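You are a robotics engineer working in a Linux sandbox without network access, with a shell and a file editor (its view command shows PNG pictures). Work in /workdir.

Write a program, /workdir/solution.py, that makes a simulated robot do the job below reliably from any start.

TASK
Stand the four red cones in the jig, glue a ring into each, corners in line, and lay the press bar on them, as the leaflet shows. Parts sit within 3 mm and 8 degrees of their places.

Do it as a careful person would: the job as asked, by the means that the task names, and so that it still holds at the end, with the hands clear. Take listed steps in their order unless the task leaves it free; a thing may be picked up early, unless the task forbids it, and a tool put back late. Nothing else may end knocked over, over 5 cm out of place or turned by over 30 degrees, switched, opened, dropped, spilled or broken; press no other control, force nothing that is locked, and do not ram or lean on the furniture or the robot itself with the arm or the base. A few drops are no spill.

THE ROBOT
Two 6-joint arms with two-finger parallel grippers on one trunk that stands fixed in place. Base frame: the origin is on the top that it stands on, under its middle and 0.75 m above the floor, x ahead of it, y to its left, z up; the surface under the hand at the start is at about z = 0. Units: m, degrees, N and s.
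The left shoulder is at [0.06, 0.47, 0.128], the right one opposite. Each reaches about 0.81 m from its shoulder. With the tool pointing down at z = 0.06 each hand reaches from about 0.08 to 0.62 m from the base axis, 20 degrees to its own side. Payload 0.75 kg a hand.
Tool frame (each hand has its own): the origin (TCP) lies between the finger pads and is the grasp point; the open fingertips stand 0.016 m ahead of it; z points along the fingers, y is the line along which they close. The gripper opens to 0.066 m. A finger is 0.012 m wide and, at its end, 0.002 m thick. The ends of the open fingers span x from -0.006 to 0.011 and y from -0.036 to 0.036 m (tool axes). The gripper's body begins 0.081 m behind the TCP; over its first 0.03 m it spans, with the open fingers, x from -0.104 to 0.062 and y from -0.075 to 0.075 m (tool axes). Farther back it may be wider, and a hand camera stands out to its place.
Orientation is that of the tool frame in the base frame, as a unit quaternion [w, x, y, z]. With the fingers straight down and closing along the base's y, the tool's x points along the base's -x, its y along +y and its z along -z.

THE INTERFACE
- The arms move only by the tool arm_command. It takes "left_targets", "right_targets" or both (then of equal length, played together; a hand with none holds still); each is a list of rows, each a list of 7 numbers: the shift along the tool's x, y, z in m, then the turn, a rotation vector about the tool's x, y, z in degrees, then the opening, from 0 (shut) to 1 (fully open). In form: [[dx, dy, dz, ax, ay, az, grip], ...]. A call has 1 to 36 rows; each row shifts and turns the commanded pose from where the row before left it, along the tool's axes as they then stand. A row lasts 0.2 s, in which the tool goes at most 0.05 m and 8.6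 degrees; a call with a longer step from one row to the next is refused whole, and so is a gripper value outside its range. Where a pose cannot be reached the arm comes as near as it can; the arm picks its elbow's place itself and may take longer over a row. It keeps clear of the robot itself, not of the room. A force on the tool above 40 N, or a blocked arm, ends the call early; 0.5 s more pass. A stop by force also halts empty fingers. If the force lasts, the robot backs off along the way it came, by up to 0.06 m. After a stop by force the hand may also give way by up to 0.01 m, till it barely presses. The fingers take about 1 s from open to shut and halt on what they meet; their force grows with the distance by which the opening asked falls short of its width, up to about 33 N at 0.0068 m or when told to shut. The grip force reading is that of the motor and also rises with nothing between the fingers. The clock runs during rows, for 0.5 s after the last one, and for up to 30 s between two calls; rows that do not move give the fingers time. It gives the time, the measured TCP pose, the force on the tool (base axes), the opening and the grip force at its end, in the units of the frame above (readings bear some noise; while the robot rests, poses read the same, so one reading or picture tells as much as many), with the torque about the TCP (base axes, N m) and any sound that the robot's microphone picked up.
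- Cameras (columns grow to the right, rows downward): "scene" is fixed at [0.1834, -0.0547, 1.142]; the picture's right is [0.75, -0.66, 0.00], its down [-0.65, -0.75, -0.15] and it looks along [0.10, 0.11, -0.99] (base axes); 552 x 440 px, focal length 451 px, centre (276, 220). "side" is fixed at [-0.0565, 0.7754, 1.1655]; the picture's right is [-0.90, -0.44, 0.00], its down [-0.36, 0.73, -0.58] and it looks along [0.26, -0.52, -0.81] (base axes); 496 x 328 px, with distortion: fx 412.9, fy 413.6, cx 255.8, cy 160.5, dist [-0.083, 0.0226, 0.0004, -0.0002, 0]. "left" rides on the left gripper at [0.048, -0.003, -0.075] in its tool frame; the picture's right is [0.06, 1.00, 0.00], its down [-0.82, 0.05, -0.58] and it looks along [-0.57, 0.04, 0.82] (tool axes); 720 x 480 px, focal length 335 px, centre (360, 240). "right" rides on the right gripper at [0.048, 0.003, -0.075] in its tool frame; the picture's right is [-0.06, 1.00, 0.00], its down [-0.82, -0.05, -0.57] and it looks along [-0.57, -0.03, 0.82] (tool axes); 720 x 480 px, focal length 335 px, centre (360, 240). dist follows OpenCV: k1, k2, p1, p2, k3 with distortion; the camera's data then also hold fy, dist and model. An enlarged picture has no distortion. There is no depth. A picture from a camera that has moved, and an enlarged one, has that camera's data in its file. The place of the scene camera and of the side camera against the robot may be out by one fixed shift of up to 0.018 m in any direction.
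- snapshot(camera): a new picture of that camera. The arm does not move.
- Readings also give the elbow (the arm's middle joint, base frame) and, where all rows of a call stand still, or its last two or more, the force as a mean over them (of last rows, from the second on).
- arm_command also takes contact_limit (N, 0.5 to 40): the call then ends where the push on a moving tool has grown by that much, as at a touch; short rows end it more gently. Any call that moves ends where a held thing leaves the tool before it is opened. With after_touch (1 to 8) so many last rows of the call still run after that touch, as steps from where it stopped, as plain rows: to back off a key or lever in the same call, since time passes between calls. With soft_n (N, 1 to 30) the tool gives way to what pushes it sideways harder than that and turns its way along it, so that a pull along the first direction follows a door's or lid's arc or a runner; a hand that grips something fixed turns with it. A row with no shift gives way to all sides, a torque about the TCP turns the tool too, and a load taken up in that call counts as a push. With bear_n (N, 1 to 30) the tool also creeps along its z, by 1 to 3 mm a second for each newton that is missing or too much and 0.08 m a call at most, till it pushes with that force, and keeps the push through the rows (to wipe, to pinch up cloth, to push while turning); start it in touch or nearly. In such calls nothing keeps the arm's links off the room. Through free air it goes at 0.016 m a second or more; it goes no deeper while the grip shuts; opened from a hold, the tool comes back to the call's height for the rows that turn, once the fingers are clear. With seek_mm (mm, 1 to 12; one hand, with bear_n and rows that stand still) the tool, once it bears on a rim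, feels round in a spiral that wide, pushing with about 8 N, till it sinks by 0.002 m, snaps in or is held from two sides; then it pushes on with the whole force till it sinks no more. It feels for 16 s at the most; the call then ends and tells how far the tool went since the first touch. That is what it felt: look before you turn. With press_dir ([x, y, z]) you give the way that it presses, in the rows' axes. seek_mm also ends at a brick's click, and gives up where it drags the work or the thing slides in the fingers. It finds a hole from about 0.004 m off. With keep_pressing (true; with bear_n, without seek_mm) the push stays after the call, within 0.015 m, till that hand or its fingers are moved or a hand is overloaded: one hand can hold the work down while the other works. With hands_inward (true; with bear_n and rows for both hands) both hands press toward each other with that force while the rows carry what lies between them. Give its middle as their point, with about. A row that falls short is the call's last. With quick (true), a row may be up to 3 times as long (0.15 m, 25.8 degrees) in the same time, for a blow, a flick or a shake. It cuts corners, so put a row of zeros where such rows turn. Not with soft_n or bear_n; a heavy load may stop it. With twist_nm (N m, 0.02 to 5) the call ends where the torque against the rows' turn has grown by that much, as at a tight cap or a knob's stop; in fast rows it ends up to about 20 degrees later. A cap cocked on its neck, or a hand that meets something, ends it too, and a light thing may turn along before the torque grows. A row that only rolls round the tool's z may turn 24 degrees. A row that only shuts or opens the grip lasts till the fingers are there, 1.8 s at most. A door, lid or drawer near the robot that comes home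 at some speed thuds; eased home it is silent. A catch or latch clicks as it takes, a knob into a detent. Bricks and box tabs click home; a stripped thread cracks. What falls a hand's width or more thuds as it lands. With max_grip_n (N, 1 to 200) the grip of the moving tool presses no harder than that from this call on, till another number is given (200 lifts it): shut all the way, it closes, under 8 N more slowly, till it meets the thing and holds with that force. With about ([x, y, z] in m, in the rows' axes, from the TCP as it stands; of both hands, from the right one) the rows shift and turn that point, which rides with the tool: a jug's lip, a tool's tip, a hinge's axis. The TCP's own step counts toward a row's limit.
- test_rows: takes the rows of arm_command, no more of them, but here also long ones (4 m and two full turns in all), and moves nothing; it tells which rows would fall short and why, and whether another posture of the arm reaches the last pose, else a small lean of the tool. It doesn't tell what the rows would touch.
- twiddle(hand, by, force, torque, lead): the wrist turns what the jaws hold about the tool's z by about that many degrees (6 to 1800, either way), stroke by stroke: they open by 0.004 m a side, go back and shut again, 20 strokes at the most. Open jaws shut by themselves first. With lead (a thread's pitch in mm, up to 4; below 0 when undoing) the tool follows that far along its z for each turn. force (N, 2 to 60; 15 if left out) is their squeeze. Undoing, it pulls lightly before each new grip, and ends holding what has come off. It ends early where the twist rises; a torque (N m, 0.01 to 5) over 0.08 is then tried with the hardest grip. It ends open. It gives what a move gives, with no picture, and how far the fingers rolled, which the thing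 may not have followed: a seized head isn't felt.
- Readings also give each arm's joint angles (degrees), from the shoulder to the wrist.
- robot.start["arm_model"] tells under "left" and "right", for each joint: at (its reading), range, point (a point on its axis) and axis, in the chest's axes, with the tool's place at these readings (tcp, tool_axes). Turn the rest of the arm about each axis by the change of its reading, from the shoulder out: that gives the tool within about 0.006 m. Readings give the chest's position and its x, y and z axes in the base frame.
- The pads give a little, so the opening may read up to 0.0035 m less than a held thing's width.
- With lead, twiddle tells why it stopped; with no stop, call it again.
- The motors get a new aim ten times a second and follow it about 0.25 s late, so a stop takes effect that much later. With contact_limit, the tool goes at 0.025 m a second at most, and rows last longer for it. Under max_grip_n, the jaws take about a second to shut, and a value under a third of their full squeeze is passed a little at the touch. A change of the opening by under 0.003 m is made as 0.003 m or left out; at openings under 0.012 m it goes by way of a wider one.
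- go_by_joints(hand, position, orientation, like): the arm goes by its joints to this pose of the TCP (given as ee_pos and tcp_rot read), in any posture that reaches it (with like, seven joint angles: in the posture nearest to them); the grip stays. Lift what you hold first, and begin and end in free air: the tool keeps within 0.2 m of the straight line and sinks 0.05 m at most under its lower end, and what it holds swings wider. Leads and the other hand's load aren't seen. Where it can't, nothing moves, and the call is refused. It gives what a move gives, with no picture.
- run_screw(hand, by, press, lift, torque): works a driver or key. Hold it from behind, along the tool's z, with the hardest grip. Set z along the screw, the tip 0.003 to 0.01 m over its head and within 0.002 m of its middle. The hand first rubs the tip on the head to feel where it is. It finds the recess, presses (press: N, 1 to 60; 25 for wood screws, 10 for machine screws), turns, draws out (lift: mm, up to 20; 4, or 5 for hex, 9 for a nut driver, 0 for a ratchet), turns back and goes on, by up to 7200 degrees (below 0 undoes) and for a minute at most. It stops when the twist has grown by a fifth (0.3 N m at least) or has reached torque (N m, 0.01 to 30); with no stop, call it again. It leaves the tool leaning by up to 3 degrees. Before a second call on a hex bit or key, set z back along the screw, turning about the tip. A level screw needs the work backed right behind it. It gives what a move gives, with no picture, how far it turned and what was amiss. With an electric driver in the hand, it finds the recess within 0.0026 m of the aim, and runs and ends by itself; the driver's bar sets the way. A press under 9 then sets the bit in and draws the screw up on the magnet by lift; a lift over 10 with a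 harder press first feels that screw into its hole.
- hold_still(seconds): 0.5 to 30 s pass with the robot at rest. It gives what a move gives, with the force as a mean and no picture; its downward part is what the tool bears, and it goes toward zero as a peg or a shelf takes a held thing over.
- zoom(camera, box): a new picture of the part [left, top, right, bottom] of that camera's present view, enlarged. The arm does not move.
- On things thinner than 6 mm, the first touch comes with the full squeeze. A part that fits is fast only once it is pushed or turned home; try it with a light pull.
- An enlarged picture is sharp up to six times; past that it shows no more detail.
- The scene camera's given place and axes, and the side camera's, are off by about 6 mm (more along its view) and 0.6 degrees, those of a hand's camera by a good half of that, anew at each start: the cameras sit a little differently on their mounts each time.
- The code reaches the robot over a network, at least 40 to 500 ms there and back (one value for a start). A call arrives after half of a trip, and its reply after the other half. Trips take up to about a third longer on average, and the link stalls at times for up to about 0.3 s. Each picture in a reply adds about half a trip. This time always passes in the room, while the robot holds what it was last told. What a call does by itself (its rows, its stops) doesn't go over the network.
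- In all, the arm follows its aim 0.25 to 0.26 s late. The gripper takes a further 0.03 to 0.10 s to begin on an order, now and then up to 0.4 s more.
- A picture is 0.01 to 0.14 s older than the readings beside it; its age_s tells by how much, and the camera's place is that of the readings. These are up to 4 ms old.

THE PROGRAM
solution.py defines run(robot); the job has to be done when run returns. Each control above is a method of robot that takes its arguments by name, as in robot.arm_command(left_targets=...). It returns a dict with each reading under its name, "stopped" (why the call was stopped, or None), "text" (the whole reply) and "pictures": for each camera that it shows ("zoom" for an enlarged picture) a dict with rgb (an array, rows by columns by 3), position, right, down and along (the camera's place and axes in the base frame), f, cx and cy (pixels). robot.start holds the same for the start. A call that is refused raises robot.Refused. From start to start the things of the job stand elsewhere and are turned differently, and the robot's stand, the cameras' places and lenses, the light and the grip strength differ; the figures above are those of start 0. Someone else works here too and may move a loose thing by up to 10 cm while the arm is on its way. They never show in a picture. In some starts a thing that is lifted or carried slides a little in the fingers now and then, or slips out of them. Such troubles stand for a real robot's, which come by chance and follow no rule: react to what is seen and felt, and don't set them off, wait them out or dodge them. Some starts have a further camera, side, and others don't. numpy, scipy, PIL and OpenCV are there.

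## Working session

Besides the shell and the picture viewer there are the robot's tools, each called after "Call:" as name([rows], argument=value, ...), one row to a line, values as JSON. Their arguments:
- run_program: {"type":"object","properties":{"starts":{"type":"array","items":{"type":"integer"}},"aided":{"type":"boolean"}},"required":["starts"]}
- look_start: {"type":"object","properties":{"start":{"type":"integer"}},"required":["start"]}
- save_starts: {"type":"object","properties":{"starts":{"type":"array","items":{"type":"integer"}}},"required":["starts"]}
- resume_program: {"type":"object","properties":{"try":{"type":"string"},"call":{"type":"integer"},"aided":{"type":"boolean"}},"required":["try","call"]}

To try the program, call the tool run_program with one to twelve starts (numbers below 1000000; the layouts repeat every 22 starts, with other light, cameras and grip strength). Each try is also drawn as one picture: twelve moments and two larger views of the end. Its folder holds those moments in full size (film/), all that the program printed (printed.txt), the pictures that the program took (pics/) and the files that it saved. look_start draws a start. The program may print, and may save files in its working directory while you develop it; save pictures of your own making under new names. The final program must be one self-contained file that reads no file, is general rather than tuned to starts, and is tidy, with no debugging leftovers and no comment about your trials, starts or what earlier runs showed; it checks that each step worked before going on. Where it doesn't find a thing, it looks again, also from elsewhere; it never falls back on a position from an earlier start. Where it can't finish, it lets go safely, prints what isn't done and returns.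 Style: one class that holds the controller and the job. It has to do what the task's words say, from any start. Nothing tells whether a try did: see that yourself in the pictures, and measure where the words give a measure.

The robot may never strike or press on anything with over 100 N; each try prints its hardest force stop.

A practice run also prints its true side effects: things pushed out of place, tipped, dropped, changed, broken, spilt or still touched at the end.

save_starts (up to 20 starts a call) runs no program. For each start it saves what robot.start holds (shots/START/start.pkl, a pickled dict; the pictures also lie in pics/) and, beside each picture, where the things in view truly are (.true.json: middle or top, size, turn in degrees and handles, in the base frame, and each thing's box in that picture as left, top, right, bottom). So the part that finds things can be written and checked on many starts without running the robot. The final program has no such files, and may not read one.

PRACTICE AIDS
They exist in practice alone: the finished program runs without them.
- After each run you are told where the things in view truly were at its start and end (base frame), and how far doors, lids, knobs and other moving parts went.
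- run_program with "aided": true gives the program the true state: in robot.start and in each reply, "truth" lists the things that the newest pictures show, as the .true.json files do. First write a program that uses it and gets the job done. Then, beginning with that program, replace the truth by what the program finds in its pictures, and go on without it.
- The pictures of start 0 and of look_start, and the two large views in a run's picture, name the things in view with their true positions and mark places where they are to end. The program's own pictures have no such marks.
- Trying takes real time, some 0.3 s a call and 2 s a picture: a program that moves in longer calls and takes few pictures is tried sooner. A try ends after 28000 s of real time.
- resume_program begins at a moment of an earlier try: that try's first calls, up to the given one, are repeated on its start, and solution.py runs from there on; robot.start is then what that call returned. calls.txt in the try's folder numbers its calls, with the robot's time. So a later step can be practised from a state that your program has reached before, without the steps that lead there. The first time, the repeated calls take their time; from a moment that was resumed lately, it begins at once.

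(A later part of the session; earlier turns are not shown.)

```bash
cd /workdir; cat src/e_arm.py; sed -n 1,330p src/f_core.py
```

```text
# ---------------------------------------------------------------- the arms

SIDE = {"left": 1, "right": -1}
SHOULDER = {hand: np.array([0.0603, 0.47 * side, 0.128]) for hand, side in SIDE.items()}
FOOTING = {hand: pose(shoulder * [1, 1, 0]) for hand, shoulder in SHOULDER.items()}
STANDS = [(FOOT, pose())] + [(BASE, footing) for footing in FOOTING.values()]
AXES = np.array([Z, Y, Y, Z, Y, Z])
LINKS = np.array([[0, 0, 0], [0.06, 0, 0.3], [0, 0, 0], [0, 0, 0.3], [0, 0, 0], [0, 0, 0.1998]])
LOWEST = np.array([-170, -100, 20, -170, 10, -168])
HIGHEST = np.array([170, 67, 170, 170, 122, 168])
PLAY = np.array([0.28, 0.52, 0.32, 0.1, 0.08, 0.24])
FULL_OPENING = 0.066
CAMERA_MOUNT = {"left": pose((0.048, -0.003, -0.0743), turn((-28.09, -26.47, 83.63))),
                "right": pose((0.048, 0.003, -0.0743), turn((-26.9, -28.55, 90.22)))}

# Balls that cover the arm, as x, y, z and radius in mm.
UPPER_ARM = np.array([[0, 0, z, 42] for z in (120, 180, 240, 300)] + [[60, 0, 300, 45]]) / 1000
FOREARM = np.array([[0, 0, z, 40] for z in (50, 100, 150, 200, 250, 300)]) / 1000
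RAIL = ((14, 10, -96, 16), (9, 34, -96, 16), (4, 58, -96, 16), (11, 69, -87, 7))
GRIPPER = np.array([[x * a, y * b, z, radius] for x, y, z, radius in RAIL
                    for a in (-1, 1) for b in (-1, 1)]
                   + [[0, 0, z, 36] for z in (-125, -160)] + [[52, 0, -90, 16]]
                   + [[x, y, -120, 25] for x in (-55, -85) for y in (-14, 14)]) / 1000
FINGER = np.array([[3.5 + side * x, y, z, radius] for side in (-1, 1) for x, y, z, radius in
                   ((3, 1.5, 14, 2), (4, 2.5, 6, 3.5), (5.5, 3.5, -4, 5), (7, 5.5, -17, 7),
                    (8.5, 8, -33, 10), (11, 10, -50, 12), (14, 11, -67, 14))]) / 1000
# The part of a finger that counts when its tip reaches along the bench toward the arm's own base.
KNUCKLE = np.array([[0, 0, -30, 18]]) / 1000


def other_hand(hand):
    return "left" if hand == "right" else "right"


def joint_signs(hand):
    """The left arm's readings are mirrored."""
    return np.where(AXES[:, 2] > 0, -SIDE[hand], 1)


def chain(hand, joints):
    """The frame of each joint, turned, and last the tool's; joints may be a whole path."""
    joints = np.asarray(joints, float)
    turns = np.tile(np.eye(4), joints.shape + (1, 1))
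    rotations = turn((joints[..., None] * AXES).reshape(-1, 3))
    turns[..., :3, :3] = rotations.reshape(joints.shape + (3, 3))
    frames, frame = [], pose(SHOULDER[hand])
    for k, link in enumerate(LINKS):
        frames.append(frame @ turns[..., k, :, :])
        frame = frames[-1] @ pose(link)
    return frames + [frame]


def solve_arm(hand, tool):
    """Joint angles for a tool pose, with elbow up and wrist bent forward; None out of reach."""
    wrist = tool[:3, 3] - LINKS[5, 2] * tool[:3, 2] - SHOULDER[hand]
    upper, fore, distance = norm(LINKS[1]), LINKS[3, 2], norm(wrist)
    if not 0.03 < distance < upper + fore:
        return None
    opening = np.arccos((upper ** 2 + distance ** 2 - fore ** 2) / (2 * upper * distance))
    bend = np.arccos((distance ** 2 - upper ** 2 - fore ** 2) / (2 * upper * fore))
    crook = angle_between(LINKS[1], Z)
    arm = [heading(wrist), angle_between(wrist, Z) - np.degrees(opening) - crook,
           np.degrees(bend) + crook]
    rest = (turn(arm[0] * Z) @ turn((arm[1] + arm[2]) * Y)).T @ tool[:3, :3]
    twist, pitch = heading(rest[:, 2]), angle_between(rest[:, 2], Z)
    roll = heading((turn(twist * Z) @ turn(pitch * Y)).T @ rest[:, 0])
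    return np.array(arm + [twist, pitch, roll])


def steered(hand, postures, points):
    """The postures with shoulder and elbow turned so that the tool comes to the points."""
    postures = postures.copy()
    for _ in range(5):
        frames = chain(hand, postures)
        tips = frames[-1][:, :3, 3]
        levers = np.stack([np.cross(frame[:, :3, :3] @ axis, tips - frame[:, :3, 3])
                           for frame, axis in zip(frames, AXES[:3])], 1)
        damped = levers @ levers.transpose(0, 2, 1) + 0.001 * np.eye(3)
        steps = inv(damped) @ levers @ (points - tips)[..., None]
        postures[:, :3] += np.degrees(steps[..., 0]).clip(-25, 25)
    return postures.clip(LOWEST + 2, HIGHEST - 2)


def arches(hand, start, goal, tracks):
    """Sets of five postures between two others that lead the tool in an arch over each track."""
    postures, points, heights = [], [], (0, 0.04, 0.09, 0.15)
    for track, steep, *lifts in itertools.product(tracks, (False, True), heights, heights):
        gone = np.r_[0, np.cumsum(norm(np.diff(track, axis=0), axis=1))]
        shares = np.array([0.05, 0.28, 0.5, 0.72, 0.95] if steep else [0.14, 0.32, 0.5, 0.68, 0.86])
        marks = gone[-1] * (np.r_[0, shares[1:-1], 1] if steep else shares)
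        postures.append(start + shares[:, None] * (goal - start))
        points.append(np.transpose([np.interp(marks, gone, values) for values in track.T])
                      + np.interp(shares, (0.35, 0.65), lifts)[:, None] * Z)
    return steered(hand, np.vstack(postures), np.vstack(points)).reshape(-1, 5, 6)


def lifted(hand, tool, height):
    """A tool pose higher than another, and farther out if that is close beside the arm's base."""
    outward = (tool[:3, 3] - SHOULDER[hand]) * [1, 1, 0]
    return pose(height * (Z + ramp(-norm(outward), -0.16, -0.135) * outward / norm(outward))) @ tool


def leeway(joints):
    """Degrees left to the nearest joint limit."""
    return np.minimum(joints - LOWEST, HIGHEST - joints).min()


def finger_balls(width, finger=FINGER):
    ball = finger + [0, width / 2, 0, 0]
    return np.vstack([ball, ball * [1, -1, 1, 1]])


def placed_balls(frames, balls):
    """The balls in the base frame, for each of the frames."""
    centres = np.einsum("...ij,kj->...ki", frames[..., :3, :3], balls[:, :3])
    radii = np.broadcast_to(balls[:, 3:], centres.shape[:-1] + (1,))
    return np.concatenate([centres + frames[..., None, :3, 3], radii], -1)


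def gap_to_model(parts, place, balls):
    """A lower bound of each ball's distance from a model."""
    local = carry(inv(place), balls[..., :3])
    gaps = np.full(local.shape[:-1], 0.06)
    for part in parts:
        low, high = part.corners.min(0) - 0.1, part.corners.max(0) + 0.1
        near = ((local > low) & (local < high)).all(-1)
        outside = (local[near] @ part.planes[:, :3].T + part.planes[:, 3]).max(1)
        gaps[near] = np.minimum(gaps[near], outside - balls[near][:, 3])
    return gaps


def efforts(hand, path):
    """How many rows each step of a path takes at a brisk pace."""
    tools = chain(hand, path)[-1]
    cosines = (np.einsum("nij,nij->n", tools[:-1, :3, :3], tools[1:, :3, :3]) - 1) / 2
    return np.max([norm(np.diff(tools[:, :3, 3], axis=0), axis=1) / 0.034,
                   np.degrees(np.arccos(cosines.clip(-1, 1))) / 6.2,
                   abs(np.diff(path, axis=0)).max(1) / 8], axis=0)


def paced(hand, path, speed):
    """The path cut into rows, gently sped up and slowed down; speed 1 is a brisk pace."""
    effort = np.r_[0, np.cumsum(efforts(hand, path) / speed + 1e-6)]
    for count in itertools.count(1):
        steps = np.minimum(1, np.minimum(np.arange(1, count + 1), np.arange(count, 0, -1)) / 3)
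        if steps.sum() >= effort[-1]:
            marks = np.cumsum(steps) / steps.sum() * effort[-1]
            return np.stack([np.interp(marks, effort, angles) for angles in path.T], 1)


# ---------------------------------------------------------------- the controller

JOINT_DOUBT = spread(0.5, 0.6, 0.6, 1.8, 1.6, 3.2)
SLACK = spread(0.5, 0.5, 0.5, 1.8, 1.8, 1.8)
FIT_NOISE = spread(0.2, 0.2, 0.2, 0.3, 0.3, 0.3)
ON_BENCH = spread(0.2, 0.2, 14, 14, 14, 0.3)
TUMBLING = spread(13, 13, 13, 11, 11, 11)
IN_HAND = spread(7, 7, 7, 5, 5, 5)
CREEP = spread(0.3, 0.3, 0.3, 0.2, 0.2, 0.2)
MARGIN = 0.022
STAND_OFF = 0.075
WITHDRAWAL = 0.055
PARKED = np.array([0.0, -22, 82, 0, 112, 0])
LOOKOUTS = np.array([(0.3, -0.3, 0), (0.3, 0.3, 0), (0.15, -0.15, 0), (0.15, 0.15, 0),
                     (0.45, -0.1, 0), (0.4, -0.52, 0), (0.4, 0.52, 0)])
SEAT_HEIGHT = {"cone": 0.1165, "ring": 0.1005, "bar": 0.1165}
BAR_ON_PINS = PIN_TOP - SEAT_HEIGHT["bar"] - HOLES[0, 2]  # above its seat, where it meets the pins
RING_BITE = 0.007
RING_ORDER = (3, 2, 1, 0)
OPEN_TIME = 52  # seconds within which a ring must follow its glue
MOST_STEPS = 36


def seats_of(label, socket):
    """The poses on the jig, all as good as each other, in which a part is to end."""
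    y, turns = (0, (0, 180)) if label == "bar" else (SOCKET_Y[socket], range(0, 360, 60))
    return [pose((0, y, SEAT_HEIGHT[label]), turn(yaw * Z)) for yaw in turns]


def glue_spot(socket, direction):
    """The middle of a cone's seat in a flat or a corner, on the jig."""
    radius = 0.0286 if direction % 60 == 0 else 0.0318
    return carry(seats_of("cone", socket)[0] @ spin(direction * Z), [radius, 0, -0.0044])


def levelled(label, place):
    """The pose nearest to a place in which a thing rests on the bench in its usual way."""
    rest = KINDS[label].rest
    spot = max((place @ spin(yaw * Z) @ inv(rest) for yaw in range(0, 360, 60)),
               key=lambda frame: frame[2, 2].round(6))
    return pose(spot[:3, 3] * [1, 1, 0], turn(heading(spot[:, 0]) * Z)) @ rest


def is_at_rest(label, place):
    level = levelled(label, place)
    sides = [angle_between(place[:3, 0], turn(yaw * level[:3, 2]) @ level[:3, 0])
             for yaw in range(0, 360, 60)]
    tilt = angle_between(place[:3, 2], level[:3, 2])
    return min(sides) < 12 and tilt < 6 and abs(place - level)[2, 3] < 0.005


def lowest_point(parts, place):
    return min(carry(place, part.corners)[:, 2].min() for part in parts)


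def pinch(height, yaw, slant, pad, roll=0):
    """The tool's pose on a thing, with a point (x, z) of the pads at a height on its axis."""
    return pose((0, 0, height), tool_axes(yaw, slant, roll)) @ pose((-pad[0], 0, -pad[1]))


def ring_pinch(slant):
    """Across two flats, with just the fingers' ends below the rim."""
    lean = np.radians(abs(slant))
    bite = (RING_BITE - 0.0045 * np.sin(lean)) / np.cos(lean)
    return pinch(0.016, 30, slant, (0.0045, 0.016 - bite))


def wall_pinch(yaw, radius, height, slant, roll):
    """Over a ring's sloping wall, with the end of one finger inside it and of one beneath."""
    return spin(yaw * Z) @ pose(-radius * X) @ pinch(height, 0, slant, (0.004, 0.016), roll)


def landings(label, grasp, opening):
    """The best ways, with their costs, to hold a thing over the bench in order to let it go.

    Where the hand can't hold it as it rests, it leans or hangs a little above, to right itself.
    """
    sort, ways = KINDS[label], []
    for lean in GRIPS[label].leans:
        tools = [sort.rest @ spin(yaw * Z) @ grasp @ spin(lean * Y) for yaw in range(0, 360, 60)]
        tool = min(tools, key=lambda tool: tool[2, 2].round(6))
        tool = raised(tool, -lowest_point(sort.parts, tool @ inv(grasp)))
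        body, slant = placed_balls(tool, GRIPPER), angle_between(tool[:3, 2], -Z)
        drop = max(0, 0.003 - (body[:, 2] - body[:, 3]).min(),
                   -lowest_point(fingertips(opening), tool))
        if slant < 82 and drop < (0.003 if label == "bottle" else 0.04):
            cost = 40 * abs(lean) + 30000 * drop + 60 * max(0, slant - 70)
            ways.append((cost, raised(tool, drop) @ inv(grasp)))
    return sorted(ways, key=lambda way: way[0])[:3]


HEXAGONAL = [(0, yaw) for yaw in range(0, 360, 60)]

# How each kind is handled: the grasps and the turns about its axis that give others, both with a
# cost; the grip's opening, width and force; the pace at which it is carried; the heights above
# its seat at which it arrives and is let go; the leans from which it falls back to rest.
GRIPS = {
    "cone": Record(
        grasps=[(abs(slant - 65) / 2 + roll / 6, pinch(-0.0325, 0, slant, (pad, 0.004), roll))
                for slant in (58, 71, 85, 100) for roll, pad in ((0, -0.0045), (180, 0.0135))],
        turns=HEXAGONAL, opening=FULL_OPENING, widths=(0.042, 0.063), force=15, pace=0.8,
        hover=0.075, release=0.005, leans=range(-45, 46, 15)),
    "bottle": Record(
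        grasps=[(4 * abs(68 - slant) + cost, pinch(0.043, 0, slant, (0.004, pad)))
                for slant in (52, 60, 68, 74) for cost, pad in ((0, 0.004), (400, 0.0095))],
        turns=[(60 * abs(np.sin(2 * yaw)) + 50 * abs(np.sin(yaw)), np.degrees(yaw))
               for yaw in np.radians(range(0, 360, 15))],
        opening=FULL_OPENING, widths=(0.0165, 0.04), force=19, pace=1.25,
        leans=(-10, -5, 0, 5, 10, -90, 90)),
    "ring": Record(
        grasps=[(abs(slant - 8) / 2, ring_pinch(slant)) for slant in (-28, -15, 0, 15, 30, 42)],
        turns=HEXAGONAL, opening=FULL_OPENING, widths=(0.052, 0.061), force=12, pace=1.1,
        hover=0.045, release=RING_BITE + 0.003, leans=range(-90, 91, 10)),
    "bar": Record(
        grasps=[(abs(slant - 15), pinch(0.037, 90, slant, (0.0045, 0.009)))
                for slant in (0, 8, 16, 28)],
        turns=[(0, 0), (0, 180)], opening=0.036, widths=(0.014, 0.023), force=200, pace=0.7,
        hover=0.06, release=0.001, leans=(-8, 0, 8)),
}

# The further grasps, and what else differs, for a thing that has fallen and may lie anyhow.
# A bottle that can't be stood up from where it lies is first laid down elsewhere.
AFTER_A_FALL = {
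    "cone": [dict(grasps=[(cost, pinch(height, 0, slant, (0.0045, 0.005)))
                          for slant in range(60, 301, 15)
                          for cost, height in ((30, -0.042), (120, -0.06))],
                  widths=(0.025, 0.063))],
    "bottle": [dict(grasps=[(cost, pinch(height, 0, slant, (0.004, pad)))
                            for slant in range(-168, 181, 12) for cost, height, pad in spots],
                    opening=opening, widths=(0.009, 0.04), **changes)
               for opening, spots, changes in (
                   (0.05, [(20, 0.043, 0.009), (100, 0.025, 0.009), (400, 0.035, 0.013)], {}),
                   (0.03, [(0, 0.069, 0.011)], {}),
                   (0.023, [(0, 0.069, 0.011), (100, 0.069, 0.0132)],
                    dict(turns=[(0, yaw) for yaw in np.arange(0, 360, 7.5)])))],
    "ring": [dict(grasps=[(cost, pinch(0.0153, 30, slant, (0.0045, 0.016 - bite)))
                          for slant in range(-165, 181, 15)
                          for cost, bite in ((30, 0.006), (300, 0.002), (600, -0.003))
                          if bite > 0 or 45 < abs(slant) < 135]),
             dict(grasps=[(cost, wall_pinch(*spot, slant, roll))
                          for slant in (40, 47, 54) for roll in (-90, 90)
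                          for cost, *spot in ((0, 0, 0.0225, 0.0108), (0, 30, 0.023, 0.01),
                                              (60, 30, 0.025, 0.0105))],
                  opening=0.017, widths=(0.005, 0.013), force=8)],
    "bar": [dict(grasps=[(30 + abs(slant), pinch(0.037, 90, slant, (0.0045, 0.009)))
                         for slant in (-30, -15, 45)])],
}


def stray_grip(label, attempt):
    """How to take a thing that lies amiss: in any way in which it can then be set down."""
    changes = AFTER_A_FALL[label][attempt % len(AFTER_A_FALL[label])]
    grip = Record(**{**vars(GRIPS[label]), **changes})
    grasps = grip.grasps + GRIPS[label].grasps * ("opening" not in changes)
    grip.grasps = [(cost + way[0], grasp) for cost, grasp in grasps
                   for way in landings(label, grasp, grip.opening)[:1]]
    return grip


class Assembly:
    """The robot's belief about the bench, its moves and the job.

    The belief is a Kalman filter over a tree of frames: hands, cameras and things, each placed
    in its parent. A step that goes wrong raises RuntimeError and is tried again after a new look.
    """

    def __init__(self, robot):
        self.robot = robot
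        self.nodes, self.arms, self.slots = {}, {}, {}
        self.seated, self.homes, self.last_seen = {}, {}, {}
        self.handled, self.away = set(), set()
        self.fresh_until, self.last_let_go, self.unglued = [0.0] * 4, 0.0, []
        self.calibrated, self.upset, self.tries = False, False, Counter()
        self.doubt = np.zeros((0, 0))
        self.random = np.random.default_rng(0)
        pictures = robot.start["pictures"]
        self.white = {camera: white_of(pictures[camera]) for camera in ("scene", *SIDE)}
        self.lenses = {camera: lens_of(pictures[camera]) for camera in self.white}
        self.set_node("scene camera", None, camera_pose(pictures["scene"]),
                      spread(0.7, 0.7, 0.6, 11, 11, 12))
        for hand in SIDE:
            self.arms[hand] = Record(offsets=np.zeros(6), grip=1.0, opening=FULL_OPENING, load=None,
                                     sag=np.zeros(6), way_out=[], shunned=[], adrift=False)
            self.set_doubt(hand + " joints", JOINT_DOUBT)
            self.set_node(hand, None, np.eye(4), SLACK)
            self.set_node(hand + " camera", hand, CAMERA_MOUNT[hand],
                          spread(0.3, 0.3, 0.3, 2.7, 2.7, 2.7))
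        self.take_readings(robot.start)
        for hand in SIDE:
            self.restart_command(hand)

    # ------------------------------------------------------------ belief

    def set_doubt(self, name, doubt):
        if name not in self.slots:
            self.slots[name] = slice(len(self.doubt), len(self.doubt) + 6)
            self.doubt = np.pad(self.doubt, (0, 6))
        slot = self.slots[name]
        self.doubt[slot], self.doubt[:, slot] = 0, 0
        self.doubt[slot, slot] = doubt

    def add_doubt(self, name, doubt):
        self.doubt[self.slots[name], self.slots[name]] += doubt

    def set_node(self, name, parent, local, doubt, wander=IN_HAND):
        """wander is how far the thing may have strayed when it isn't seen where it should be."""
        self.nodes[name] = Record(parent=parent, local=local, wander=wander)
        self.set_doubt(name, doubt)

    def forget(self, name):
        """A thing isn't where it was believed to be."""
        self.last_seen[label_of(name)] = self.place(name)[:3, 3]
        del self.nodes[name]

    def things(self, sort=None):
        return [name for name in self.nodes if label_of(name) in ([sort] if sort else KINDS)]

    def loose(self, sort=None):
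        return [name for name in self.things(sort)
                if self.nodes[name].parent is None and name != "jig"]

    def joints(self, hand):
        return self.arms[hand].reading + self.arms[hand].offsets

    def place(self, name):
        """A frame's pose in the base frame."""
        if name is None:
            return np.eye(4)
        node = self.nodes[name]
        above = chain(name, self.joints(name))[-1] if name in SIDE else self.place(node.parent)
        return above @ node.local

    def seen_from(self, origin, name):
        return inv(self.place(origin)) @ self.place(name)

    def slopes(self, name, origin=None):
        """Derivative, by the filter's state, of a frame's twist against another frame."""
        slopes = np.zeros((6, len(self.doubt)))
        if name in SIDE:
            back = inv(self.place(name))
            slopes[:, self.slots[name + " joints"]] = np.transpose(
                [adjoint(back @ frame)[:, :3] @ axis
                 for frame, axis in zip(chain(name, self.joints(name)), AXES)])
        elif self.nodes[name].parent:
            slopes = adjoint(inv(self.nodes[name].local)) @ self.slopes(self.nodes[name].parent)
        slopes[:, self.slots[name]] += np.eye(6)
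        if origin:
            slopes -= adjoint(self.seen_from(name, origin)) @ self.slopes(origin)
        return slopes

    def doubt_between(self, origin, name):
        slopes = self.slopes(name, origin)
        return slopes @ self.doubt @ slopes.T + FIT_NOISE

    def hand_over(self, name, parent, doubt, wander=IN_HAND):
        """From now on the thing rides with another frame."""
        change = np.eye(len(self.doubt))
        change[self.slots[name]] = self.slopes(name, parent)
        self.doubt = change @ self.doubt @ change.T
        self.nodes[name] = Record(parent=parent, local=self.seen_from(parent, name), wander=wander)
        self.add_doubt(name, doubt)

    def weigh(self, camera, name, fit):
        """The change of state that a fit calls for, the doubt it removes and how odd it is."""
        noise = FIT_NOISE * (max(0, 0.8 - fit.share) / 0.06) ** 2
        if name not in SIDE:
            depth = np.r_[0, 0, 0, 1000 * kind_of(name).rough * inv(fit.relative)[:3, 3]]
            noise += np.outer(depth, depth)
            if camera == "scene camera":
                noise += np.outer(kind_of(name).vague, kind_of(name).vague)
        slopes, prior = self.slopes(name, camera), inv(self.doubt_between(camera, name) + noise)
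        miss = to_twist(inv(self.seen_from(camera, name)) @ fit.relative)
        left = inv(fit.information + prior)
        twist = left @ (fit.information @ miss + fit.pull)
        gain = self.doubt @ slopes.T @ prior
        return gain @ twist, gain @ (inv(prior) - left) @ gain.T, twist @ prior @ twist

    def absorb(self, camera, name, fit, wanted=True):
        """Takes a fit into the belief, unless it is too odd to be true; tells which.

        The odd fit of a wanted thing means that it has strayed or, on the jig, that the hand has.
        """
        change, removed, oddness = self.weigh(camera, name, fit)
        if oddness > 22:
            hand = self.nodes[camera].parent
            if name == "jig" or name in self.seated.values():
                if hand and oddness < 150:
                    self.add_doubt(hand, 4 * SLACK)
            elif wanted:
                self.add_doubt(name, 4 * self.nodes[name].wander)
            change, removed, oddness = self.weigh(camera, name, fit)
            if oddness > 45:
                return False
        self.doubt -= (removed + removed.T) / 2
        for other, node in self.nodes.items():
            node.local = node.local @ from_twist(change[self.slots[other]])
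        for hand, arm in self.arms.items():
            arm.offsets = arm.offsets + change[self.slots[hand + " joints"]]
        return True

    def fade_slack(self, hand, degrees):
        """What the joint offsets don't explain holds only near the posture where it was seen."""
        kept, slot = np.exp(-degrees / 150), self.slots[hand]
        self.nodes[hand].local = from_twist(kept * to_twist(self.nodes[hand].local))
        self.doubt[slot] *= kept
        self.doubt[:, slot] *= kept
        self.add_doubt(hand, (1 - kept ** 2) * SLACK)

    # ------------------------------------------------------------ looking

    def view_of(self, camera, picture):
        view = make_view(picture, self.white[camera], self.place(camera + " camera"))
        view.source, view.camera = camera, camera + " camera"
        balls = np.vstack([self.arm_balls(hand) for hand in SIDE if hand != camera])
        view.balls = np.c_[carry(inv(view.frame), balls[:, :3]), balls[:, 3] + 0.004]
        return view

    def snapshot(self, camera):
        return self.view_of(camera, self.robot.snapshot(camera=camera)["pictures"][camera])

    def zoom(self, camera, points):
        """An enlarged picture that shows the points."""
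        lens = Record(frame=self.place(camera + " camera"), **self.lenses[camera])
        pixels, size = pixel_of(lens, points), lens.size
        half = np.clip((np.ptp(pixels, axis=0) / size).max() * 1.25, 1 / 4, 1) * size / 2
        middle = np.clip((pixels.min(0) + pixels.max(0)) / 2, half, size - half)
        box = [int(round(edge)) for edge in (*(middle - half), *(middle + half))]
        return self.view_of(camera, self.robot.zoom(camera=camera, box=box)["pictures"]["zoom"])

    def models(self, besides=None):
```

```bash
cd /workdir; sed -n 330,760p src/f_core.py
```

```text
    def models(self, besides=None):
        """The solids that are known to stand about, each with its pose."""
        names = [name for name in self.things() if name != besides]
        return [(kind_of(name).parts, self.place(name)) for name in names] + STANDS

    def blockers(self, view, name):
        """What may hide a thing in a view, with its pose relative to the camera."""
        models = self.models(name) + [(PLATE, footing) for footing in FOOTING.values()]
        if view.source in SIDE:
            models.append((finger_shadow(self.arms[view.source].width), self.place(view.source)))
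        back = inv(self.place(view.camera))
        return [(parts, back @ place) for parts, place in models]

    def observe(self, view, name, wanted=False):
        """Corrects the belief by a thing's edges. None if they are out of sight, False if amiss.

        A wanted thing is also searched for farther from where it should be.
        """
        sort, blockers = kind_of(name), self.blockers(view, name)
        guess, doubt = self.seen_from(view.camera, name), self.doubt_between(view.camera, name)
        if (visible_edges(view, sort.parts, guess, blockers).colours != "any").sum() < sort.least:
            return None
        fit = fit_model(view, sort.parts, guess, 2 * doubt, blockers, sort.usual + 0.13, 6)
        if fit.share < sort.usual + 0.05 and (wanted or name == "jig"):
            doubt = 6 * doubt + (name != "jig") * self.nodes[name].wander
            wider = fit_model(view, sort.parts, guess, doubt, blockers, sort.usual + 0.05, 10)
            if wider.share > fit.share + 0.08 and wider.count > fit.count:
                fit = wider
        if fit.share < (0.72 if wanted else 0.85) * sort.usual or fit.count < 0.7 * sort.least:
            return False
        if wanted and name in self.loose("bottle") and faces_otherwise(view, fit.relative):
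            return False
        return self.absorb(view.camera, name, fit, wanted)

    def sees(self, hand, name, *others):
        """Whether a new picture of the hand's camera shows a thing; the others help if in sight."""
        view = self.snapshot(hand)
        for other in others:
            self.observe(view, other)
        return bool(self.observe(view, name, True))

    def look_closely(self, camera, point, span, *names):
        """Uses what an enlarged picture round a point shows of the things; gives that picture."""
        view = self.zoom(camera, point + block(*[(-span, span)] * 2, [0]))
        for name in names:
            self.observe(view, name)
        return view

    def is_free(self, view, spot):
        """Whether no known thing, and no part of the robot, lies on the line of sight to a spot."""
        return not (behind_balls(view, carry(inv(view.frame), [spot]))[0] or any(
            hidden(part, carry(inv(place), [spot]), carry(inv(place), view.frame[:3, 3]))[0]
            for parts, place in self.models() for part in parts))

    def room_round(self, balls, hollows=True):
        """Each ball's distance from the bench and from the known solids, hollow or not."""
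        return np.min([gap_to_model(parts, place, balls)
                       for parts, place in self.models() + [(FLOOR, pose())]
                       if hollows or not parts[0].hollow], axis=0)

    def missing(self, *labels):
        return [name for label in labels for name in names_of(label) if name not in self.nodes]

    def spots(self, view, label):
        """Where the view shows patches like those of a kind that no known thing accounts for."""
        return list(colour_spots(view, KINDS[label], map(self.place, self.things(label))))

    def set_on_bench(self, name, place, looseness):
        """Believes a thing to rest at about a place, as flat as it can lie."""
        into = adjoint(inv(kind_of(name).rest))
        doubt = spread(0.2, 0.2, looseness, looseness, looseness, 0.3)
        self.set_node(name, None, levelled(label_of(name), place), into @ doubt @ into.T,
                      into @ ON_BENCH @ into.T)

    def match_resting(self, camera, label, spot):
        """The best fit, in an enlarged picture, of a thing that rests with its patch at a spot."""
        sort, into = KINDS[label], adjoint(inv(KINDS[label].rest))
        view = self.look_closely(camera, spot, sort.span)
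        blockers, fits = self.blockers(view, None), []
        doubt = into @ (ON_BENCH + spread(0.6, 0.6, 0, 0, 0, 10)) @ into.T
        for yaw in sort.headings:
            guess = inv(view.frame) @ pose(spot * [1, 1, 0], turn(yaw * Z)) @ sort.rest
            fits.append(fit_model(view, sort.parts, guess, doubt, blockers, tries=0))
            if len(fits) >= 12 and max(fit.share for fit in fits) > sort.usual:
                break
        return max(fits, key=lambda fit: fit.merit * (fit.count >= 20))

    def discover(self, view, label):
        """Adds the missing things of a kind that the view shows, unless they may have tumbled."""
        sort, fits = KINDS[label], []
        wanted = 0 if self.upset and sort.tumbled else len(self.missing(label))
        spots = filter(partial(self.is_free, view), self.spots(view, label) if wanted else ())
        for spot in itertools.islice(spots, wanted + 5):
            if sum(fit.share > sort.usual for fit in fits) < wanted:
                fits.append(self.match_resting(view.source, label, spot))
        enough = (1 if label == "jig" else 0.8) * sort.usual
        for fit in sorted(fits, key=lambda fit: -fit.merit):
            if self.missing(label) and fit.share > enough and fit.count >= 20:
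                name, place = self.missing(label)[0], self.place(view.camera) @ fit.relative
                if self.is_free(view, carry(place @ inv(sort.rest), sort.height * Z)):
                    self.set_on_bench(name, place, 100)
                    self.absorb(view.camera, name, fit)

    def match_tumbled(self, view, label, spot):
        """The best fits of a thing that lies anyhow with its patch on the line of sight to a spot.

        It is tried as far down that line as it can lie, and on top of what the line meets.
        """
        sort, blockers, fits = KINDS[label], self.blockers(view, None), []
        line = on_plane(view, pixel_of(view, spot), np.arange(0.01, 0.2, 0.005)[:, None])
        deepest = min((point[2] for point in line if self.is_free(view, point)), default=0.2)
        top = line[self.room_round(np.c_[line, 0 * line[:, 0]]) < 0.005, 2].max(initial=0) + 0.005
        for lying in sort.tumbled:
            low, into = max(deepest, -lowest_point(sort.parts, lying)), adjoint(inv(lying))
            doubt = into @ TUMBLING @ into.T
            for height in (low, top)[:1 + (top > low + 0.015)]:
                patch = on_plane(view, pixel_of(view, spot), height)[0]
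                guess = inv(view.frame) @ pose(patch) @ lying
                fits.append(fit_model(view, sort.parts, guess, doubt, blockers, tries=0))
        fits = [fit_model(view, sort.parts, fit.relative, TUMBLING / 2, blockers, 0.9)
                for fit in ranked(fits)[:12]]
        return ranked(fits)

    def supported(self, view, label, fit):
        """A fit's pose, moved along the line of sight, as far as its size leaves open, to where it
        lies on something. None if it would float, or sink into the bench."""
        sort, place = KINDS[label], view.frame @ fit.relative
        sight = place[:3, 3] - view.frame[:3, 3]
        places = np.array([pose(share * sort.rough * sight) @ place
                           for share in np.linspace(-2.5, 2.5, 41)])
        balls = placed_balls(places, sort.balls)
        if balls[0, :, 2].min() < -0.01 or self.room_round(balls[-1]).min() > 0.012:
            return None
        room = self.room_round(balls, hollows=False).min(1)
        return places[abs(room).argmin()] if room.min() < 0 < room.max() else place

    def discover_tumbled(self, view, overview, label, spot):
        """Adds a missing thing that a hand's view shows near a spot, as the overview bears out."""
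        sort, name, options = KINDS[label], self.missing(label)[0], []
        for fit in self.match_tumbled(view, label, spot):
            place = self.supported(view, label, fit)
            if place is not None and fit.share > 0.8 * sort.usual:
                check = fit_model(overview, sort.parts, inv(overview.frame) @ place, IN_HAND / 3,
                                  self.blockers(overview, None), tries=0)
                options.append((fit.merit * fit.count + check.merit * check.count, place))
        if options:
            place = max(options, key=lambda option: option[0])[1]
            if is_at_rest(label, place):
                self.set_on_bench(name, place, 6)
            else:
                self.set_node(name, None, place, IN_HAND)
            if self.observe(view, name):
                self.observe(overview, name)
            else:
                del self.nodes[name]

    def calibrate_camera(self, hand):
        """Finds how the hand's camera sits, from the fingertips that it sees."""
        view = self.snapshot(hand)
        fit = fit_model(view, fingertips(self.arms[hand].width), self.seen_from(view.camera, hand),
                        self.doubt_between(view.camera, hand), good=0.9)
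        if fit.share > 0.6:
            self.absorb(view.camera, hand, fit)

    # ------------------------------------------------------------ keeping clear

    def arm_balls(self, hand, joints=None, opening=0.0):
        frames = chain(hand, self.joints(hand) if joints is None else joints)
        fingers = finger_balls(max(self.arms[hand].width, opening))
        limbs = ((1, UPPER_ARM), (3, FOREARM), (6, GRIPPER), (6, fingers))
        return np.concatenate([placed_balls(frames[k], balls) for k, balls in limbs], -2)

    def gaps(self, hand, path, touched=(), load=None):
        """For each posture and obstacle, the least distance from the arm and its load to it.

        Fingers and load may come near the touched things. load is a thing and its pose in the
        hand; without one, the fingers are taken to be open.
        """
        arm, path = self.arms[hand], np.atleast_2d(path)
        opening = max(arm.width, 0 if load else arm.opening)
        balls = self.arm_balls(hand, path, opening)
        fingers = finger_balls(opening, KNUCKLE if "bench" in touched else FINGER)
        as_read = placed_balls(chain(hand, path - arm.offsets)[-1], np.vstack([GRIPPER, fingers]))
        upper, body = len(UPPER_ARM), len(UPPER_ARM) + len(FOREARM) + len(GRIPPER)
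        if load:
            carried = placed_balls(chain(hand, path)[-1] @ load[1], kind_of(load[0]).balls)
            balls = np.concatenate([balls, carried], 1)
        checks = [(parts, place, balls[:, upper:]) for parts, place in STANDS + [(POLE, pose())]]
        checks += [(FLOOR, pose(), balls[:, :body if "bench" in touched else None]),
                   (NO_ENTRY, FOOTING[hand], as_read)]
        if "jig" in self.nodes:
            bench = pose(self.place("jig")[:3, 3])
            checks += [(WALLS, bench, balls), (LEAFLET, bench, balls[:, :body])]
        for name in self.things():
            if name != arm.load and not (load and name == load[0]):
                checks.append((kind_of(name).parts, self.place(name),
                               balls[:, :body if name in touched else None]))
        other = self.arm_balls(other_hand(hand))
        apart = norm(balls[:, :body, None, :3] - other[:, :3], axis=-1)
        apart = (apart - balls[:, :body, None, 3] - other[:, 3]).min((1, 2)) - 0.02
        return np.stack([gap_to_model(*check).min(1) for check in checks] + [apart], 1)

    def posture(self, hand, tool):
        """The joint angles that bring the tool to a pose; None if the arm can't take them."""
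        joints = solve_arm(hand, tool @ inv(self.nodes[hand].local))
        return None if joints is None or leeway(joints) < 0 else joints

    def strain(self, hand, tools, touched=(), load=None, leave=0.0):
        """A cost of passing through these tool poses, once the other arm is out of the way.

        It is high near joint limits and obstacles, and where the arm has been stopped before.
        """
        path = [self.posture(hand, tool) for tool in tools]
        if any(joints is None for joints in path) or abs(np.diff(path, axis=0)).max(initial=0) > 45:
            return np.inf
        gaps, room = self.gaps(hand, path, touched, load).min(0)[:-1], leeway(np.array(path))
        if gaps.min() < -leave or room < 3:
            return np.inf
        failures = sum(abs(path - joints).max(1).min() < 12 for joints in self.arms[hand].shunned)
        return 150 * ((ramp(-gaps, -0.025, 0) ** 2).sum() + ramp(-room, -20, 0) ** 2 + failures)

    def load_of(self, hand):
        name = self.arms[hand].load
        return name and (name, self.nodes[name].local)

    def tracks(self, first, last, loaded):
        """Rough ways between two points: straight and, for a load, round the jig's near side."""
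        tracks = [np.array([first, last])]
        if loaded:
            x, y, _ = self.place("jig")[:3, 3]
            ends = tracks[0].clip([-1, y - 0.28, -1], [x - 0.085, y + 0.28, 1])
            corners = ends + 0.04 * np.sign(ends[::-1] - ends) * Y * (abs(ends[:, 1:2] - y) < 0.17)
            tracks += [np.vstack([first, corners[picked], last]) for picked in ([0], [1], [0, 1])]
        return tracks

    def route(self, hand, start, goal):
        """A path of joint angles from the start to the goal that keeps clear of everything.

        Arches over some rough ways are tried first; the best is then bent at random.
        A load is carried low, not far and over free bench.
        """
        load = self.load_of(hand)
        ends = self.gaps(hand, [start, goal], load=load)
        outlines = [carry(self.place(name), kind_of(name).balls[:, :3])[:, :2]
                    for name in self.things() if name != self.arms[hand].load]
        crowd = KDTree(np.vstack(outlines + [[0, 0]]))

        def drafted(stops):
            path = np.vstack([np.linspace(a, b, 2 + int(abs(b - a).max() / 2))
                              for a, b in zip((start, *stops), (*stops, goal))])
            cost = 4 * efforts(hand, path).sum()
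            if load:
                points = chain(hand, path)[-1][:, :3, 3]
                hazard = 4 * points[:, 2] + 4 * ramp(-crowd.query(points[:, :2])[0], -0.045, -0.015)
                cost += 150 * hazard[1:] @ norm(np.diff(points, axis=0), axis=1)
            return Record(stops=stops, path=path, cost=cost)

        def better(best, way):
            if way.cost < best.cost:
                gone = np.r_[0, np.cumsum(abs(np.diff(way.path, axis=0)).max(1))][:, None]
                wanted = np.minimum(ends[0] + (gone - 3) / 1200,
                                    ends[1] + (gone[-1] - gone - 3) / 1200)
                gaps = self.gaps(hand, way.path, load=load)
                lack = (wanted.clip(max=MARGIN) - gaps).clip(min=0) * 1000
                way.touches = (gaps < np.minimum(0.004, ends.min(0) - 0.002)).any()
                way.clear = lack.max() < 3 and not way.touches
                way.cost += (lack ** 2 * (1 + 9 * ramp(-gaps, -0.012, 0))).sum() + 500 * way.touches
            return min(best, way, key=lambda way: way.cost)

        best = better(Record(cost=np.inf), drafted(np.linspace(start, goal, 7)[1:-1]))
        if load or not best.clear:
            tracks = self.tracks(*chain(hand, [start, goal])[-1][:, :3, 3], load)
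            drafts = map(drafted, arches(hand, start, goal, tracks))
            for way in sorted(drafts, key=lambda way: way.cost):
                best = better(best, way)
        for trial in range(900):
            if best.clear or trial >= 100 and not best.touches:
                return best.path
            moved = self.random.random((len(best.stops), 1)) < 0.4
            bend = moved * self.random.standard_normal(6) * self.random.choice((2, 5, 12))
            best = better(best, drafted(np.clip(best.stops + bend, LOWEST, HIGHEST)))
        raise RuntimeError(f"the {hand} arm finds no free way")

    # ------------------------------------------------------------ moving

    def take_readings(self, reply):
        self.clock = reply["time_s"]
        for hand, arm in self.arms.items():
            w, x, y, z = reply[hand + "_tcp_rot"]
            arm.tool = pose(reply[hand + "_ee_pos"], Rotation.from_quat([x, y, z, w]).as_matrix())
            arm.width = reply[hand + "_gripper_width"]
            arm.reading = np.delete(reply[hand + "_joint angles"], 2) * joint_signs(hand)
            finer = solve_arm(hand, arm.tool)
            if finer is not None and abs(finer - arm.reading).max() < 0.6:
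                arm.reading = finer

    def restart_command(self, hand):
        """At the start and after a stop, the commanded pose is the measured one."""
        arm = self.arms[hand]
        arm.command, arm.commanded_tool, arm.lean = arm.reading, arm.tool, np.zeros(6)

    def send(self, hand, rows, **options):
        """Plays rows and checks that the arm wasn't stopped and that it still has its load."""
        arm = self.arms[hand]
        before = arm.reading
        reply = self.robot.arm_command(**{hand + "_targets": rows}, **options)
        self.take_readings(reply)
        self.fade_slack(hand, abs(arm.reading - before).sum())
        stopped = reply["stopped"] or ""
        short = "out of reach" in reply["text"] and np.any(np.array(rows)[:, :6])
        if stopped or short:
            self.restart_command(hand)
            arm.adrift = not stopped
        if "left the tool" in stopped:
            # The load may only have turned, as the fingers will show once they rest.
            self.take_readings(self.robot.hold_still(seconds=1.0))
        if arm.load and arm.width < arm.least_width / 2:
            name, arm.load, self.last_let_go = arm.load, None, self.clock
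            self.forget(name)
            raise RuntimeError(f"the {name} slipped out of the fingers")
        if stopped or short:
            arm.shunned.append(self.joints(hand))
            raise RuntimeError(f"the {hand} arm was stopped: {stopped or 'out of reach'}")
        if arm.load:
            self.add_doubt(arm.load, CREEP)

    def realign(self, hand):
        """After a move that fell short the commanded pose is unknown, till it is given outright."""
        arm = self.arms[hand]
        x, y, z, w = Rotation.from_matrix(arm.commanded_tool[:3, :3]).as_quat().tolist()
        self.take_readings(self.robot.go_by_joints(
            hand=hand, position=arm.commanded_tool[:3, 3].tolist(), orientation=[w, x, y, z],
            like=np.insert(arm.command * joint_signs(hand), 2, 0).tolist()))
        arm.adrift = False

    def play(self, hand, path, speed, pressing=False):
        """Runs the arm along a path of joint angles.

        Each joint's command leads by the play that friction leaves it, on the side to which it
        last moved, and by its sag, which shows only while the arm isn't pressing on something.
        """
        arm = self.arms[hand]
        aim = self.joints(hand)
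        if not pressing:
            arm.sag = arm.command - aim - PLAY * arm.lean
        rows, arm.way_out = [], []
        for joints in paced(hand, path, speed):
            moves = abs(joints - aim) > 0.07
            arm.lean = np.where(moves, np.sign(joints - aim), arm.lean)
            aim = np.where(moves, joints, aim)
            arm.command = aim + arm.sag + PLAY * arm.lean
            goal = chain(hand, arm.command)[-1]
            whole = inv(arm.commanded_tool) @ goal
            pieces = 1 + int(max(norm(whole[:3, 3]) / 0.049, norm(rotvec(whole)) / 8.5))
            for tool in between(arm.commanded_tool, goal, pieces):
                step = inv(arm.commanded_tool) @ tool
                rows.append([*map(float, step[:3, 3]), *map(float, rotvec(step)), arm.grip])
                arm.commanded_tool = tool
        for first in range(0, len(rows), 36):
            self.send(hand, rows[first:first + 36])

    def line(self, hand, *tools):
        """A path of joint angles through tool poses, in straight lines."""
        path, last = [self.joints(hand)], self.place(hand)
        for tool in tools:
            whole = inv(last) @ tool
            count = 1 + int(max(norm(whole[:3, 3]) / 0.01, norm(rotvec(whole)) / 3))
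            path += [solve_arm(hand, step @ inv(self.nodes[hand].local))
                     for step in between(last, tool, count)]
            last = tool
        if any(joints is None or leeway(joints) < -3 for joints in path[1:]):
            raise RuntimeError(f"the {hand} arm can't reach there")

    def retreat(self, hand, *tools):
        """A line away from something; where that is out of reach, the shoulder lifts the arm."""
        try:
            return self.line(hand, *tools)
        except RuntimeError:
            reach = max(0.25, norm((self.place(hand)[:3, 3] - SHOULDER[hand])[:2]))
            lifts = np.linspace(0, np.degrees(0.05 / reach), 6)
            return self.joints(hand) - np.outer(lifts, np.eye(6)[1])

    def glide(self, hand, *tools, speed=0.5, pressing=False):
        self.play(hand, self.line(hand, *tools), speed, pressing)

    def swing(self, hand, goal):
        """Goes to a posture by a free way, after gently leaving what the hand was at."""
        arm = self.arms[hand]
        out = self.retreat(hand, *arm.way_out)
        way = self.route(hand, out[-1], goal)
        pace = GRIPS[label_of(arm.load)].pace if arm.load else 1.25
        speeds = np.repeat([0.7, pace], [len(out), len(way) - 1])
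        self.play(hand, np.vstack([out, way]), speeds, pressing=len(out) > 1)

    def travel(self, hand, tool):
        goal = self.posture(hand, tool)
        if goal is None:
            raise RuntimeError(f"the {hand} arm can't reach there")
        self.swing(hand, goal)

    def miss(self, hand, tool):
        """How far the hand is from a tool pose, in mm."""
        twist = to_twist(inv(tool) @ self.place(hand))
        return norm(twist[3:]) + 0.7 * norm(twist[:3])

    def settle(self, hand, tool, within, speed=0.5, tries=5):
        """Glides to a tool pose and corrects till it is within so many mm, unless it is held up."""
        miss = np.inf
        for _ in range(tries):
            self.glide(hand, tool, speed=speed)
            before, miss = miss, self.miss(hand, tool)
            if miss < within:
                break
            if before > 9 and miss > max(9, 0.85 * before):
                self.arms[hand].shunned.append(self.joints(hand))
                raise RuntimeError(f"something is in the {hand} hand's way")

    def set_grip(self, hand, opening, **options):
        arm = self.arms[hand]
        if arm.grip != opening / FULL_OPENING:
            arm.grip, arm.opening = opening / FULL_OPENING, opening or arm.opening
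            self.send(hand, [[0, 0, 0, 0, 0, 0, arm.grip]] * 2, **options)
```

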